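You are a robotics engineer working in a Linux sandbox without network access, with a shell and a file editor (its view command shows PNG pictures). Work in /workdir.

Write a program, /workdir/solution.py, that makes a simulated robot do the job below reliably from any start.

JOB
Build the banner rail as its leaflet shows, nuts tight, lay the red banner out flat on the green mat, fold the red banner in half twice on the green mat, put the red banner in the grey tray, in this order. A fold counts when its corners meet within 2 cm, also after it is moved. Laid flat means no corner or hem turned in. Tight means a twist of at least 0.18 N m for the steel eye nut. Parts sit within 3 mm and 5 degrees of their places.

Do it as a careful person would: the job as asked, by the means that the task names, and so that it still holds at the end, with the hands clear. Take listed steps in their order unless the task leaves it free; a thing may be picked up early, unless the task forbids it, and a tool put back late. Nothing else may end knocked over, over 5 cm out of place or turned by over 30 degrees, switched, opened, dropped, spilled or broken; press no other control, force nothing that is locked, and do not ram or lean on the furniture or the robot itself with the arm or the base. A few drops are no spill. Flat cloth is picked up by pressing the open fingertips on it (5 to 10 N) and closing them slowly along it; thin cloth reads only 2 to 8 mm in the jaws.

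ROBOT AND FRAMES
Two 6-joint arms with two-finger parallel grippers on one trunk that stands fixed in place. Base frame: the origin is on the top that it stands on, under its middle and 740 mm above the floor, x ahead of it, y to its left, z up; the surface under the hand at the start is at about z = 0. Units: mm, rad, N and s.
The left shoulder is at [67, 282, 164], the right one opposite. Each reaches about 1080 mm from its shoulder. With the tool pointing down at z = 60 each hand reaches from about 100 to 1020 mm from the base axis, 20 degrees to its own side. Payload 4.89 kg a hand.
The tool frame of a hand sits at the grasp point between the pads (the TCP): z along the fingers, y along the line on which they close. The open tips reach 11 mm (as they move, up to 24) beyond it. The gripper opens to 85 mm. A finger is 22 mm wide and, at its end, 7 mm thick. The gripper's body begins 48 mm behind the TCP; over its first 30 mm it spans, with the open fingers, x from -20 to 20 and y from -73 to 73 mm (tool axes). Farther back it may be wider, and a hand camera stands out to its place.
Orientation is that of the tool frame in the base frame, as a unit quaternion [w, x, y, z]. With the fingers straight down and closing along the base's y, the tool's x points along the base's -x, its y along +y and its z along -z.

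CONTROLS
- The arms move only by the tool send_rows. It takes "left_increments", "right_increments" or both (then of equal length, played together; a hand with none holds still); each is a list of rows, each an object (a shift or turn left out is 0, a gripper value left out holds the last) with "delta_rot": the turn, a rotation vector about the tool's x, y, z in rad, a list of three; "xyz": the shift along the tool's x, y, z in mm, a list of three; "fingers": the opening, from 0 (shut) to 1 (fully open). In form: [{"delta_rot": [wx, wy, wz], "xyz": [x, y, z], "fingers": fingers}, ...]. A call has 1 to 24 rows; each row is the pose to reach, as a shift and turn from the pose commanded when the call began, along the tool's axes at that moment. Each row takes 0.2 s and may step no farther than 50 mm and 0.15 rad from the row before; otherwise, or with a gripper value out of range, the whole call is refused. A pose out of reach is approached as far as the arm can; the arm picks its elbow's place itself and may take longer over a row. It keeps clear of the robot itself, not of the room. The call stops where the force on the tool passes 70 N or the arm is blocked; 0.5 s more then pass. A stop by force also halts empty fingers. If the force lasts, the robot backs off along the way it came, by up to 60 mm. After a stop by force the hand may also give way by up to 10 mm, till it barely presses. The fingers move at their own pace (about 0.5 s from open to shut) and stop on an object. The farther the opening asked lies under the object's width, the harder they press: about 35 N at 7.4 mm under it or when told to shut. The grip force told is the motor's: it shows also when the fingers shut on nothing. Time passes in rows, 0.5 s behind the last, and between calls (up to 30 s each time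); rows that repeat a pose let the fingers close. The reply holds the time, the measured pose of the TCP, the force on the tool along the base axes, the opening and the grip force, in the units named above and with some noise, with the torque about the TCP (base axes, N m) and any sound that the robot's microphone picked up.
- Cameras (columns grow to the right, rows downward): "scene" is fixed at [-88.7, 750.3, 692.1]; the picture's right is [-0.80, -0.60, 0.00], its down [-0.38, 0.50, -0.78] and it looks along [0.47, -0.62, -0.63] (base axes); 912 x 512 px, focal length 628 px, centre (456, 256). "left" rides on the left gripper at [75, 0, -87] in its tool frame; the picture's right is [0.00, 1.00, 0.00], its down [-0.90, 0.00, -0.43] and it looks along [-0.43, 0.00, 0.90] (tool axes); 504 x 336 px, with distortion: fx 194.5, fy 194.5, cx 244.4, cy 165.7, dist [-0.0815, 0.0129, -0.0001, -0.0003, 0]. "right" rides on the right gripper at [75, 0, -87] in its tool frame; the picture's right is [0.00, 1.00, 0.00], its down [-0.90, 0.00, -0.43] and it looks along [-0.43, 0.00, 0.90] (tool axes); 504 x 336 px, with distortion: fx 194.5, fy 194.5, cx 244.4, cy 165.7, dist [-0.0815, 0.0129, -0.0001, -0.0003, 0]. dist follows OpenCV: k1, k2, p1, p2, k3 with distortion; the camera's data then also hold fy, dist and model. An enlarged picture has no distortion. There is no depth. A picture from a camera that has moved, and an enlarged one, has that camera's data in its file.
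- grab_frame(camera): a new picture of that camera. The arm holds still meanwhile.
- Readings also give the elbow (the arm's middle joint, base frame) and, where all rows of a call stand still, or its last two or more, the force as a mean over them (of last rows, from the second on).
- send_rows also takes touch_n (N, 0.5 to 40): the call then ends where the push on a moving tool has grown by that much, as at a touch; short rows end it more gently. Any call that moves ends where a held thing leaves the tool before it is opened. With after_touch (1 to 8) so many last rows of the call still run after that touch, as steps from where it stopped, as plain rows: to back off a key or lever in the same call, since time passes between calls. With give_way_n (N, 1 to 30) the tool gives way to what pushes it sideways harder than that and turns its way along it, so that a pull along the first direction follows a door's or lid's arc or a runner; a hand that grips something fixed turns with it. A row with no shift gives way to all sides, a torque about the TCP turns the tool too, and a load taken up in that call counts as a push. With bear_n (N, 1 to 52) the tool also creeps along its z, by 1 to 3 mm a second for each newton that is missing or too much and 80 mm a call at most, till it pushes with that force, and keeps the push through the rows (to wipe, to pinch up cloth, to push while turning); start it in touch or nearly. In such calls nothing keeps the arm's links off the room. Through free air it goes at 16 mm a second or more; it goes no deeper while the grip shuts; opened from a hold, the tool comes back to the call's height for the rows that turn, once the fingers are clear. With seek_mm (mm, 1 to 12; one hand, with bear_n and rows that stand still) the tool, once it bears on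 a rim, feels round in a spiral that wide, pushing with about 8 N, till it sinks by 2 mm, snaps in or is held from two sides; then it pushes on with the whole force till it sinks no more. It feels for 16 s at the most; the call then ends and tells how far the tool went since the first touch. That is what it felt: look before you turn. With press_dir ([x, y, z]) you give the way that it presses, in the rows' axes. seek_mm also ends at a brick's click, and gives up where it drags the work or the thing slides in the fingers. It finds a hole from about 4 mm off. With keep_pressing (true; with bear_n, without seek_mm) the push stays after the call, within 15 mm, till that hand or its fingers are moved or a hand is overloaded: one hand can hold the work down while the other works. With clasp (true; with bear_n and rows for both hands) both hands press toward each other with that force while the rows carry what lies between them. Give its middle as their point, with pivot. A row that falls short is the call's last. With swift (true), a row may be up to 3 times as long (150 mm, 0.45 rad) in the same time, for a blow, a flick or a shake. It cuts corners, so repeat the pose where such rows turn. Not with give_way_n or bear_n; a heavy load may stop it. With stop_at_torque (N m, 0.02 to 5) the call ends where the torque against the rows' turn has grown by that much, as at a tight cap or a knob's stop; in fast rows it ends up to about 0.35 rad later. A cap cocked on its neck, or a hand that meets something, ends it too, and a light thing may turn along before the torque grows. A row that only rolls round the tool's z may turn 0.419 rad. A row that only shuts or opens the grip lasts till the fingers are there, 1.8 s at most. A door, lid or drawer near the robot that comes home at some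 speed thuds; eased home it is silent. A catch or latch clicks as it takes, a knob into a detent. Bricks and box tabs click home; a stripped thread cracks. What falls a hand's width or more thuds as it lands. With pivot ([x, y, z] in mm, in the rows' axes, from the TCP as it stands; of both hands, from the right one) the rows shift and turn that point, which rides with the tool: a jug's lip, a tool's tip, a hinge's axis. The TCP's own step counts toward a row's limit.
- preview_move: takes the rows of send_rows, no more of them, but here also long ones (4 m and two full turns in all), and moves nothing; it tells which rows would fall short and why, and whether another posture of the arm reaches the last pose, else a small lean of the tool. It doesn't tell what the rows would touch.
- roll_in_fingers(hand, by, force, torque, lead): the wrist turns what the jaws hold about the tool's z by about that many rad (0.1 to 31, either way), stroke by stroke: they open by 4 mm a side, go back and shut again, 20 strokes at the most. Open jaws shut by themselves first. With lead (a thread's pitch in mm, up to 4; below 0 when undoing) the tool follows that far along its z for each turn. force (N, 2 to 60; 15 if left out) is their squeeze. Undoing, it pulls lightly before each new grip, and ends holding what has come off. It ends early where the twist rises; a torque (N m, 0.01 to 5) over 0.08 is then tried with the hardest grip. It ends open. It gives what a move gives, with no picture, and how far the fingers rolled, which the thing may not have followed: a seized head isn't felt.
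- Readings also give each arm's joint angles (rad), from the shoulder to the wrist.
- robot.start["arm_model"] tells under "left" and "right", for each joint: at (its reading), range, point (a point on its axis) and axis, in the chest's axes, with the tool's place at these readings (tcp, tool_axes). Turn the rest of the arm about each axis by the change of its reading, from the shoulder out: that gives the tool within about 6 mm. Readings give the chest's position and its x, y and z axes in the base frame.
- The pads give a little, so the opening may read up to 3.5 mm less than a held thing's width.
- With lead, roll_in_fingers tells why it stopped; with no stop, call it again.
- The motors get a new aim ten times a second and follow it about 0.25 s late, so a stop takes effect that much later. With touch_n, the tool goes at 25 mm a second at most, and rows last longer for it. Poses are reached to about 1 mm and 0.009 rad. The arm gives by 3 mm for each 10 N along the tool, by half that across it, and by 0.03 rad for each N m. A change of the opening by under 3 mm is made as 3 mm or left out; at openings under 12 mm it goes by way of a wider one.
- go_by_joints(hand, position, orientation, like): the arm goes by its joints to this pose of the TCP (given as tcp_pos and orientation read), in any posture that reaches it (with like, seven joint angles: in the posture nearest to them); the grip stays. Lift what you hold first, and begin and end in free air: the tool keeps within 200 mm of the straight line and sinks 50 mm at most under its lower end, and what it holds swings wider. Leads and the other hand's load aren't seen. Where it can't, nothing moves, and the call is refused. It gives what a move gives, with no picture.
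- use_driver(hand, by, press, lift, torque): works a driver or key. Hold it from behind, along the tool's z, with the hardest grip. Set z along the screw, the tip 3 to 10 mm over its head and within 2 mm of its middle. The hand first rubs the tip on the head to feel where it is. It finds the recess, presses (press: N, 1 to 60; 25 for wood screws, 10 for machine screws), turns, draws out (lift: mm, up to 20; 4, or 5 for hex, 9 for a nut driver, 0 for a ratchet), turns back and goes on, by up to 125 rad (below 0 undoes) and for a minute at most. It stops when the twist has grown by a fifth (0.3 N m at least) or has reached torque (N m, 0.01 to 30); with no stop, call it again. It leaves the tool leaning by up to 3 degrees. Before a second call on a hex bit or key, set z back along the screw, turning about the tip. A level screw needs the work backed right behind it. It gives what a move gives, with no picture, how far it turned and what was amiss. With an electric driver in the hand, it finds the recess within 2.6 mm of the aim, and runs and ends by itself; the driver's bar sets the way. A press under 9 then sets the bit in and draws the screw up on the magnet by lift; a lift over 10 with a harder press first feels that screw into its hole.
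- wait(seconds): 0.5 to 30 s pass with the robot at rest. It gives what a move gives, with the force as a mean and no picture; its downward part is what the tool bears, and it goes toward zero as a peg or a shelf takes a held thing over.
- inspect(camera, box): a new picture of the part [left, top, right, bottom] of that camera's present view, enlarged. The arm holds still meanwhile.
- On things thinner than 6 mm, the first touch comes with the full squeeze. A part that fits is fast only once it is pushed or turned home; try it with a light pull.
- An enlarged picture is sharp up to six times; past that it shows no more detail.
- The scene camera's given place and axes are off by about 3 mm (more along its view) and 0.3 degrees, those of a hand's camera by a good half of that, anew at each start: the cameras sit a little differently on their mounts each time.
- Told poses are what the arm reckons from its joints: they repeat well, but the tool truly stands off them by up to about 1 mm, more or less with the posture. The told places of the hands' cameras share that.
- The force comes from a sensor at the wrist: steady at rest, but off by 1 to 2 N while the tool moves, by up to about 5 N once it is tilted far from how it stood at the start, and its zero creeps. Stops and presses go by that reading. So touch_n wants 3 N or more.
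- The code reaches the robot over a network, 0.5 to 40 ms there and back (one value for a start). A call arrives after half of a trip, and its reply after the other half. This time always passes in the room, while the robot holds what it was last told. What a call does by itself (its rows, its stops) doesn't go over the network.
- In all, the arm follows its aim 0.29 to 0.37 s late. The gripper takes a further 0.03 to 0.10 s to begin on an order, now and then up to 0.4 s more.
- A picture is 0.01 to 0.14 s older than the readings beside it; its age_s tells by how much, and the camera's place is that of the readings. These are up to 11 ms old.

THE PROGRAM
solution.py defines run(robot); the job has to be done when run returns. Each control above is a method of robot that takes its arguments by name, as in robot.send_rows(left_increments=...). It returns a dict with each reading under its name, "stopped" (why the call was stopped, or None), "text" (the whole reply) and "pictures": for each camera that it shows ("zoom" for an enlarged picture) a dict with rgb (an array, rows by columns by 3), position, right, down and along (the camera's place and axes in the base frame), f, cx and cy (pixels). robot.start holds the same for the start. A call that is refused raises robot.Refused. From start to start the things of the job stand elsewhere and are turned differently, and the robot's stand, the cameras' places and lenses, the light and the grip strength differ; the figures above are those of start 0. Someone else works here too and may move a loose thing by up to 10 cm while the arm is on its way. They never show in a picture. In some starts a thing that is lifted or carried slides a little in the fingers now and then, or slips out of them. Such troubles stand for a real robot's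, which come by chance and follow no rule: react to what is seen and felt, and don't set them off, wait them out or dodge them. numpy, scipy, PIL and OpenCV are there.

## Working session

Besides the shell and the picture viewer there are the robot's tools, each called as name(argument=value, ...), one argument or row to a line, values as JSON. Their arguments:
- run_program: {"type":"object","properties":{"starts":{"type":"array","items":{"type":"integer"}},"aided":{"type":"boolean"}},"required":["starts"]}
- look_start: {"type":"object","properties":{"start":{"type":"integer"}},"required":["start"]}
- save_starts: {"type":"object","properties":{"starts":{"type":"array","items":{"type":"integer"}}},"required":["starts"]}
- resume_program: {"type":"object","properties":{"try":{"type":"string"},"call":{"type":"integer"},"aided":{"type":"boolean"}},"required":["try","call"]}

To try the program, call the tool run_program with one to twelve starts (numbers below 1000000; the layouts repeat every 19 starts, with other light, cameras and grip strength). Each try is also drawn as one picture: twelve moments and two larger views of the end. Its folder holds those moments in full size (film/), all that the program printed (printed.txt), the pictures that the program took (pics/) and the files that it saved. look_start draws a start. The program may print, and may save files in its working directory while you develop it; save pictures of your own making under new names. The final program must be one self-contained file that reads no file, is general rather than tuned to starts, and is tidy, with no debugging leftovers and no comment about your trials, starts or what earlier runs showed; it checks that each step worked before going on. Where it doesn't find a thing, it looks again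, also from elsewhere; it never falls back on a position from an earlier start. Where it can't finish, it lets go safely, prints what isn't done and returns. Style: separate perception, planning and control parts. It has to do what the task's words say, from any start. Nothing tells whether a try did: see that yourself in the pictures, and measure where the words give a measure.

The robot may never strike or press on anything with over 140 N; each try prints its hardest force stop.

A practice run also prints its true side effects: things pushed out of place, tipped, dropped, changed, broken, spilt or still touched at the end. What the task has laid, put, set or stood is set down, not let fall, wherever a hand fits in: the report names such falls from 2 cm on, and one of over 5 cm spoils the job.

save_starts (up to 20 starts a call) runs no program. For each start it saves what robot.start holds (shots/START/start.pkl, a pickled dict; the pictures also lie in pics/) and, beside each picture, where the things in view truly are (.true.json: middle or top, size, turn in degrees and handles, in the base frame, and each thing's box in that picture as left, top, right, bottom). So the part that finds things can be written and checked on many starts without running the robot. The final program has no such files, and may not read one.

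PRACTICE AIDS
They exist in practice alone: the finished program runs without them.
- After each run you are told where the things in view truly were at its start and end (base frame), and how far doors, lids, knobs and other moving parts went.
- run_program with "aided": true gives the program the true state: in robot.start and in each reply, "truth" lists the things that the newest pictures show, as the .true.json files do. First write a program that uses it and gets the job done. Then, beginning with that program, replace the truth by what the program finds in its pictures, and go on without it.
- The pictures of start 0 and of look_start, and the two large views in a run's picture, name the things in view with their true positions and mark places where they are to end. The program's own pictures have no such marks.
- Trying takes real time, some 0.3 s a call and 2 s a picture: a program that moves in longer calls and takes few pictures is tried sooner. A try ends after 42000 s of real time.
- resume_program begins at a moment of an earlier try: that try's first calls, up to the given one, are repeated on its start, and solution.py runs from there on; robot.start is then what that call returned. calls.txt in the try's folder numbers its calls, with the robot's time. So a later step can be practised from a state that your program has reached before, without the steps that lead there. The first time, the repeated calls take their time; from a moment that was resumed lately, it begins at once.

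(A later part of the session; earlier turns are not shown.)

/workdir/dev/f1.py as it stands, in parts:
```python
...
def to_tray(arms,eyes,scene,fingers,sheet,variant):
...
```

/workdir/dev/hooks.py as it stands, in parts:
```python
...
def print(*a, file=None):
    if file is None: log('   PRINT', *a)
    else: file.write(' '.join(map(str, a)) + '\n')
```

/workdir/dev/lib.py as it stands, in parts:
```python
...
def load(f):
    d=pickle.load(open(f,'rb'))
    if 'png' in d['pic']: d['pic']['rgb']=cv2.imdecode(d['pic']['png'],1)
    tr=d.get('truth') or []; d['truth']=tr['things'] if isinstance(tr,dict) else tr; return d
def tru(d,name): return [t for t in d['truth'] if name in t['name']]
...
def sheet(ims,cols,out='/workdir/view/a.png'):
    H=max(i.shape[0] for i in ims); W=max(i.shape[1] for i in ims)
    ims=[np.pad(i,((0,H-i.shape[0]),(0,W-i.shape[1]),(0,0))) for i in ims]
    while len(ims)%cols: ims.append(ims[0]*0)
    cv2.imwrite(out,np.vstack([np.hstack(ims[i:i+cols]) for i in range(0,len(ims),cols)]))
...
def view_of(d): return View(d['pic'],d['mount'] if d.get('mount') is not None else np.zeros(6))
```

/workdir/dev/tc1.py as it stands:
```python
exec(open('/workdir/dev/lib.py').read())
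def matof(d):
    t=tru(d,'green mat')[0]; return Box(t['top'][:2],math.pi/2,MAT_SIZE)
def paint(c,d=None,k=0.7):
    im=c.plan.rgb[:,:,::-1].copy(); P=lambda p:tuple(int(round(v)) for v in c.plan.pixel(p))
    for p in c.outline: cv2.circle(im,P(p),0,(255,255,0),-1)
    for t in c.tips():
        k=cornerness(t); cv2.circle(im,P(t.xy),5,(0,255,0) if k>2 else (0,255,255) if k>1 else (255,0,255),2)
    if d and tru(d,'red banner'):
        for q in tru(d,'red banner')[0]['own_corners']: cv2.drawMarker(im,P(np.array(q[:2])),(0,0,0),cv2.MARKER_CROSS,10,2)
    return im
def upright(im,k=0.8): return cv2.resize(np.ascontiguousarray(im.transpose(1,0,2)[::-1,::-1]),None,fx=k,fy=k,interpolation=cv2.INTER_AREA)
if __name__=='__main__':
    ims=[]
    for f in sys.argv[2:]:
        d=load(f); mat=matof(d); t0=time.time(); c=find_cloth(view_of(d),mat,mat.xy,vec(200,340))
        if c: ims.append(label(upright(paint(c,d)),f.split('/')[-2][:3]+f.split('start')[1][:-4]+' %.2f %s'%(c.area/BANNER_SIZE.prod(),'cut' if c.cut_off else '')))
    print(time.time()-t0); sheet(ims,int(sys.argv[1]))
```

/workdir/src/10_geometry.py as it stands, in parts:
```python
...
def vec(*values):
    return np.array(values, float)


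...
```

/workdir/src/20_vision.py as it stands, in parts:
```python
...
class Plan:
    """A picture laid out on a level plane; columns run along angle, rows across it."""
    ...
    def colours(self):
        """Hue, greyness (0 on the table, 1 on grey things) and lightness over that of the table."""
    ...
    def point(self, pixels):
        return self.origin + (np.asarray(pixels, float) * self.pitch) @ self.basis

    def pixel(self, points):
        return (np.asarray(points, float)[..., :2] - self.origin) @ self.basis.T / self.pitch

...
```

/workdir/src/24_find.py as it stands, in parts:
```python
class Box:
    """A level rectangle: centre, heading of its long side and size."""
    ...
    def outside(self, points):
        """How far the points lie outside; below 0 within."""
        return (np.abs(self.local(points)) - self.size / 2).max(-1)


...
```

View /workdir/view/a.png

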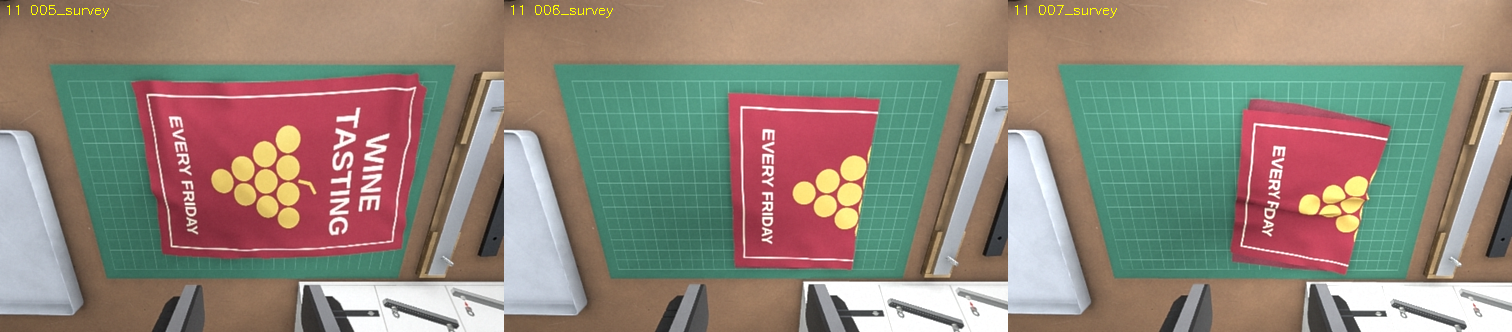

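```bash
cd /workdir
cat dev/an5.py; sed -n 1,60p src/60_rail.py; sed -n 1,14p src/22_shapes.py; ls shots | wc -l
```

```text
exec(open('/workdir/dev/tc1.py').read().split("if __name__")[0])
rows=[]; ims=[]
for R in sorted(glob.glob('/workdir/runs/%s_start*'%sys.argv[1]),key=lambda r:int(r.split('start')[1])):
    A=alltruth(R); mat=matof(A)
    for f in sorted(glob.glob(R+'/*survey.pkl')):
        d=load(f)
        if d['pic']['f']<200: continue
        c=find_cloth(view_of(d),mat,mat.xy,SURVEY_HALF); T=np.array(tru(d,'red banner')[0]['own_corners'])
        for t in c.tips():
            e=np.linalg.norm(T[:,:2]-t.xy,axis=1).min(); k=cornerness(t); rows.append((k,e,t.front,t.gap))
            if (k>2 and e>16+1.5*t.gap) or (e<7 and k<1 and len(sys.argv)>2):
                p=Plan(view_of(d),t.xy+t.inward*25,70,4.5,0.8); im=p.rgb[:,:,::-1].copy(); P=lambda q:tuple(int(round(v)) for v in p.pixel(q))
                for l in t.legs: cv2.line(im,P(t.xy),P(t.xy+l.along*l.length),(0,255,0) if l.bordered else (255,255,0),1)
                for q in T: cv2.drawMarker(im,P(q[:2]),(0,0,0),cv2.MARKER_CROSS,10,2)
                ims.append(label(upright(im,1),'%s %s k%.1f f%d a%.0f'%(R.split('start')[1],f.split('/')[-1][:3],k,t.front,math.degrees(t.angle))))
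r=np.array(rows,float)
for lo,hi in ((3.5,9),(2,3.5),(1,2),(0,1),(-1.01,0),(-9,-1.01)):
    m=(r[:,0]>lo)&(r[:,0]<=hi); print(lo,hi,m.sum(),'true<12: %.2f  <30: %.2f'%((r[m,1]<12).mean(),(r[m,1]<30).mean()))
print(len(ims)); sheet(ims[:50],10)

# ======================================================================================
# Control: handling the parts of the kit
# ======================================================================================

LEFT_PARK = (at_height(ARM_BASE["left"] + 480 * direction(2.25), 350), tool(2.25))
RIGHT_STANDBY = (vec(380, -330, 300), tool(0))
OVERVIEW = (vec(345, 0, 440), tool(0))
# Poses from which the table is searched, each with the areas (middle, half size) enlarged from there.
SEARCHES = (
    ((vec(450, 170, 360), tool(0)), ((380, 350, 105, 210), (560, 350, 105, 210), (430, -30, 160, 200))),
    ((vec(230, 170, 360), tool(math.pi, -0.15)), ((210, 350, 105, 210), (30, 300, 105, 200), (140, -30, 160, 200))),
    ((vec(330, 260, 300), tool(math.pi / 2, -0.15)), ((160, 400, 180, 130), (480, 400, 180, 130), (330, 200, 250, 100))),
    ((vec(400, -300, 360), tool(0)), ((380, -300, 170, 250), (380, -600, 170, 150))),
)


class Bench:
    """Finds, takes and sets down the parts of the kit, and keeps the idle arm out of the way."""

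    def __init__(self, arms, eyes, scene):
        self.arms, self.eyes, self.scene = arms, eyes, scene
        self.held = None

    def clear_for(self, hand):
        idle = other(hand)
        pose = LEFT_PARK if idle == "left" else RIGHT_STANDBY
        if norm(self.arms.position(idle) - pose[0]) > 30:
            self.arms.travel({idle: pose}, 200)

    def reach(self, hand, position, axes, clearance=140.0, **options):
        self.arms.travel({hand: (position, axes)}, clearance, **options)

    def overview(self):
        for shift in (vec(0, 0, 0), vec(40, -120, 30), vec(-40, 60, 30)):
            self.arms.travel({"left": LEFT_PARK, "right": (OVERVIEW[0] + shift, OVERVIEW[1])},
                             340 if self.scene.mat is None else 200)
            view = self.eyes.whole("right")
            mat = find_mat([view])
            if mat:
                self.scene.overview, self.scene.mat = view, mat
                self.scene.leaflet = self.arms.leaflet = find_leaflet(view, mat)
                return
        raise Failed("the green mat was not found")

    def search(self, enough, strip_is_loose=False):
        """Looks over the table, pose by pose, until enough() holds."""
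        scene, views = self.scene, []
        self.clear_for("right")
        scene.parts = []
        for pose, areas in SEARCHES:
            self.arms.travel({"right": pose}, 200)
            new = [(self.eyes.area("right", vec(x, y), vec(dx, dy)), vec(x, y), vec(dx, dy)) for x, y, dx, dy in areas]
            views += [view for view, _, _ in new]
            if strip_is_loose:
                scene.rail = find_bar(views, RAIL_TOP, RAIL_SIZE, True) or scene.rail
                strip = find_bar(views, STRIP_THICKNESS, STRIP_SIZE, False)
                scene.strip = strip and Sighting(strip.xy, strip.angle, 1.0, "strip", scene.floor_at(strip.xy))
            covered = [Box(box.xy, box.angle, box.size + 14) for box in scene.covered()]
            for view, centre, half in new:

# ======================================================================================
# Perception: the parts of the rail kit
# ======================================================================================

MAT_SIZE, MAT_TOP = vec(560, 340), 3.0
LEAFLET_DEPTH, LEAFLET_SLOPE = 195.0, 1.38
RAIL_SIZE, RAIL_TOP = vec(300, 30), 24.5
STUD_OFFSET, STUD_TOP = 115.0, 51.0
STRIP_SIZE, STRIP_THICKNESS = vec(300, 28), 9.0
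SPACER_RADIUS, SPACER_HEIGHT = 9.0, 10.0
NUT_RADIUS, NUT_BASE_HEIGHT = 11.0, 10.2
EYE_HEIGHT, EYE_RADIUS, EYE_WIRE = 24.4, 11.4, 2.9
NUT_DROOP = math.radians(17)
19
```

```bash
cd /workdir && cat > dev/tt1.py <<'E'
exec(open('/workdir/dev/lib.py').read())
fs=sorted(glob.glob('/workdir/runs/02[23]_start*/*to_tray.pkl'))+sorted(glob.glob('/workdir/runs/023_start*/003_go.pkl'))[:6]
ims=[]
for f in fs:
    d=load(f)
    if d['hand']=='scene': continue
    t=tru(d,'tray'); 
    if not t: continue
    t=t[0]; c=np.array(t.get('top',t.get('centre'))[:2]); p=Plan(view_of(d),c,vec(260,220),36,2.5); h,g,l=p.colours()
    b=Box(c,math.radians(t['yaw']+90),(314,214)); ins=(b.outside(p.xy)<-5)&p.seen&(h<0.25)
    print(f[14:],'seen %.2f'%(ins.sum()/(b.outside(p.xy)<-5).sum()),'hue',np.percentile(h[ins],[5,50,95]) if ins.any() else 0,'grey',np.percentile(g[ins],[5,50,95]) if ins.any() else 0,'light',np.percentile(l[ins],[5,50,95]) if ins.any() else 0)
    im=p.rgb[:,:,::-1].copy(); im[~p.seen]//=2
    cv2.polylines(im,[np.round(p.pixel([b.point(i*157,j*107) for i,j in((1,1),(1,-1),(-1,-1),(-1,1))])).astype(np.int32)],True,(0,255,0),1)
    G=lambda a:cv2.cvtColor(np.clip(a,0,255).astype(np.uint8),cv2.COLOR_GRAY2BGR)
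    ims.append(np.vstack([im,G(g*200),G(128+l*128)]))
sheet(ims,9)
E
python dev/tt1.py
```

```text
022_start2/017_to_tray.pkl seen 0.89 hue [0.   0.01 0.02] grey [1.01 1.03 1.05] light [0.17 0.57 0.63]
022_start2/020_to_tray.pkl seen 0.71 hue [-0.    0.01  0.03] grey [1.04 1.08 1.11] light [0.17 0.57 0.75]
023_start12/017_to_tray.pkl seen 1.00 hue [-0.01  0.01  0.02] grey [1.05 1.07 1.09] light [0.35 0.61 0.7 ]
023_start12/020_to_tray.pkl seen 0.61 hue [-0.2   0.01  0.12] grey [-0.63  0.99  1.02] light [0.09 0.4  0.55]
023_start15/019_to_tray.pkl seen 0.85 hue [-0.    0.01  0.02] grey [1.04 1.05 1.07] light [0.29 0.58 0.66]
023_start15/022_to_tray.pkl seen 0.46 hue [-0.25  0.02  0.13] grey [-0.76  1.02  1.04] light [-0.04  0.37  0.57]
023_start17/017_to_tray.pkl seen 0.84 hue [0.   0.01 0.02] grey [0.98 1.   1.02] light [0.3  0.55 0.63]
023_start17/020_to_tray.pkl seen 0.59 hue [-0.18  0.01  0.1 ] grey [-0.77  0.94  0.96] light [0.12 0.47 0.66]
023_start10/003_go.pkl seen 0.93 hue [-0.01  0.    0.02] grey [1.09 1.12 1.16] light [0.58 0.71 0.76]
023_start11/003_go.pkl seen 0.98 hue [-0.01  0.    0.01] grey [1.09 1.11 1.13] light [0.47 0.59 0.65]
023_start12/003_go.pkl seen 0.93 hue [-0.01  0.01  0.02] grey [1.09 1.1  1.11] light [0.56 0.67 0.76]
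023_start13/003_go.pkl seen 0.80 hue [0.01 0.02 0.03] grey [1.13 1.17 1.35] light [0.62 0.71 0.77]
023_start14/003_go.pkl seen 0.86 hue [0.   0.01 0.03] grey [1.11 1.15 1.26] light [0.6  0.75 0.8 ]
023_start15/003_go.pkl seen 0.92 hue [0.   0.02 0.03] grey [1.11 1.13 1.16] light [0.34 0.57 0.63]
```

View /workdir/view/a.png

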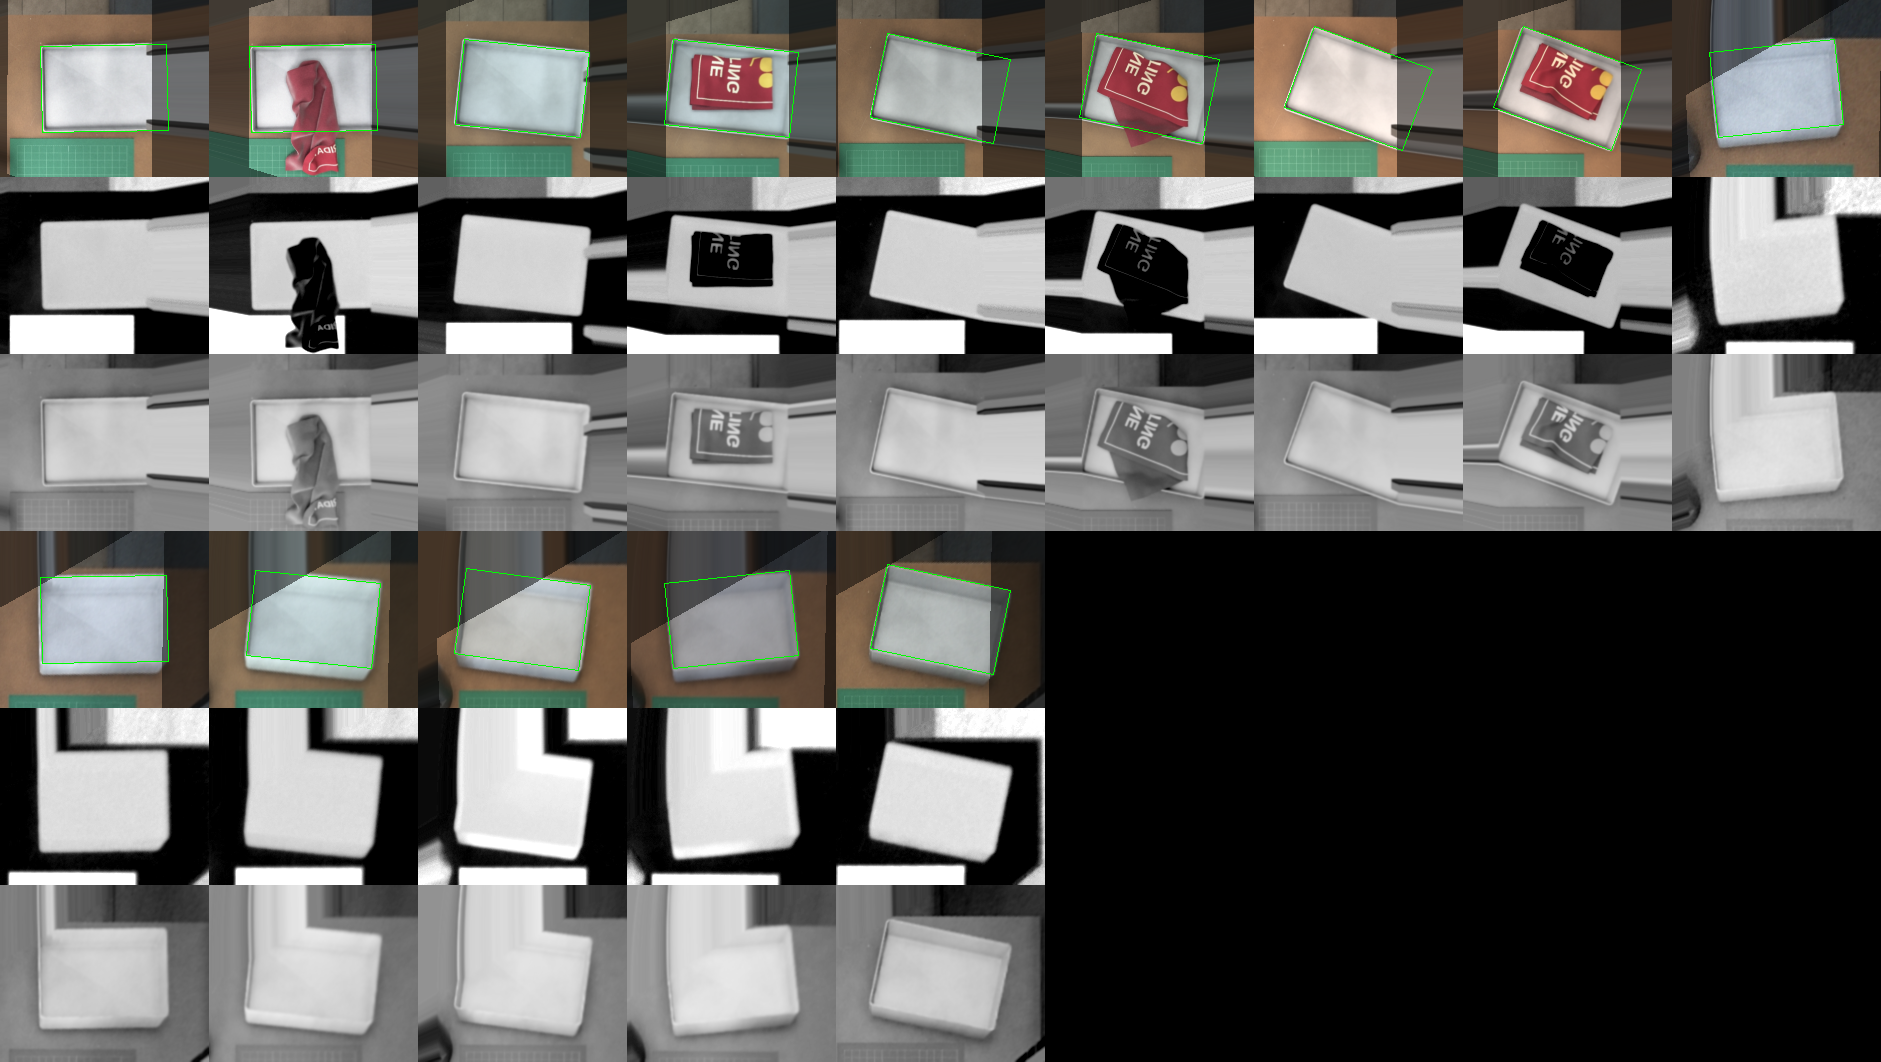

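```bash
cd /workdir && wc -l src/* dev/*
```

```text
   121 src/10_geometry.py
   233 src/20_vision.py
    98 src/22_shapes.py
   141 src/24_find.py
   141 src/30_banner.py
   119 src/40_grasps.py
   118 src/45_pinches.py
   132 src/50_arms.py
    93 src/52_eyes.py
   419 src/60_rail.py
   343 src/70_cloth.py
    23 dev/an1.py
    16 dev/an2.py
    14 dev/an3.py
    10 dev/an4.py
    19 dev/an5.py
    18 dev/an6.py
    19 dev/an7.py
    53 dev/base0.py
     2 dev/bg.sh
     3 dev/build.sh
    12 dev/c1.py
    20 dev/c2.py
    30 dev/c3.py
    15 dev/c4.py
    15 dev/c5.py
    56 dev/cl.py
    13 dev/cu.py
    35 dev/devlib.py
    34 dev/e2.py
   118 dev/e3.py
    26 dev/e4.py
    50 dev/e5.py
    76 dev/e6.py
    14 dev/e7.py
    17 dev/e8.py
    34 dev/e9.py
    65 dev/f1.py
    31 dev/g1.py
    22 dev/g2.py
    15 dev/glib.py
    73 dev/hooks.py
    17 dev/hp.py
    31 dev/lib.py
    64 dev/mock.py
    17 dev/pk.py
     9 dev/r1.py
    15 dev/r2.py
    15 dev/sc.py
    15 dev/sheet.py
    13 dev/st.py
    12 dev/sv.py
    12 dev/sv2.py
    18 dev/t1.py
    22 dev/t2.py
    11 dev/t3.py
    10 dev/t4.py
    14 dev/t5.py
     6 dev/t6.py
    20 dev/t7.py
    13 dev/t8.py
    30 dev/t9.py
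    18 dev/tc1.py
    11 dev/tr.py
    16 dev/tt1.py
  3315 total
```

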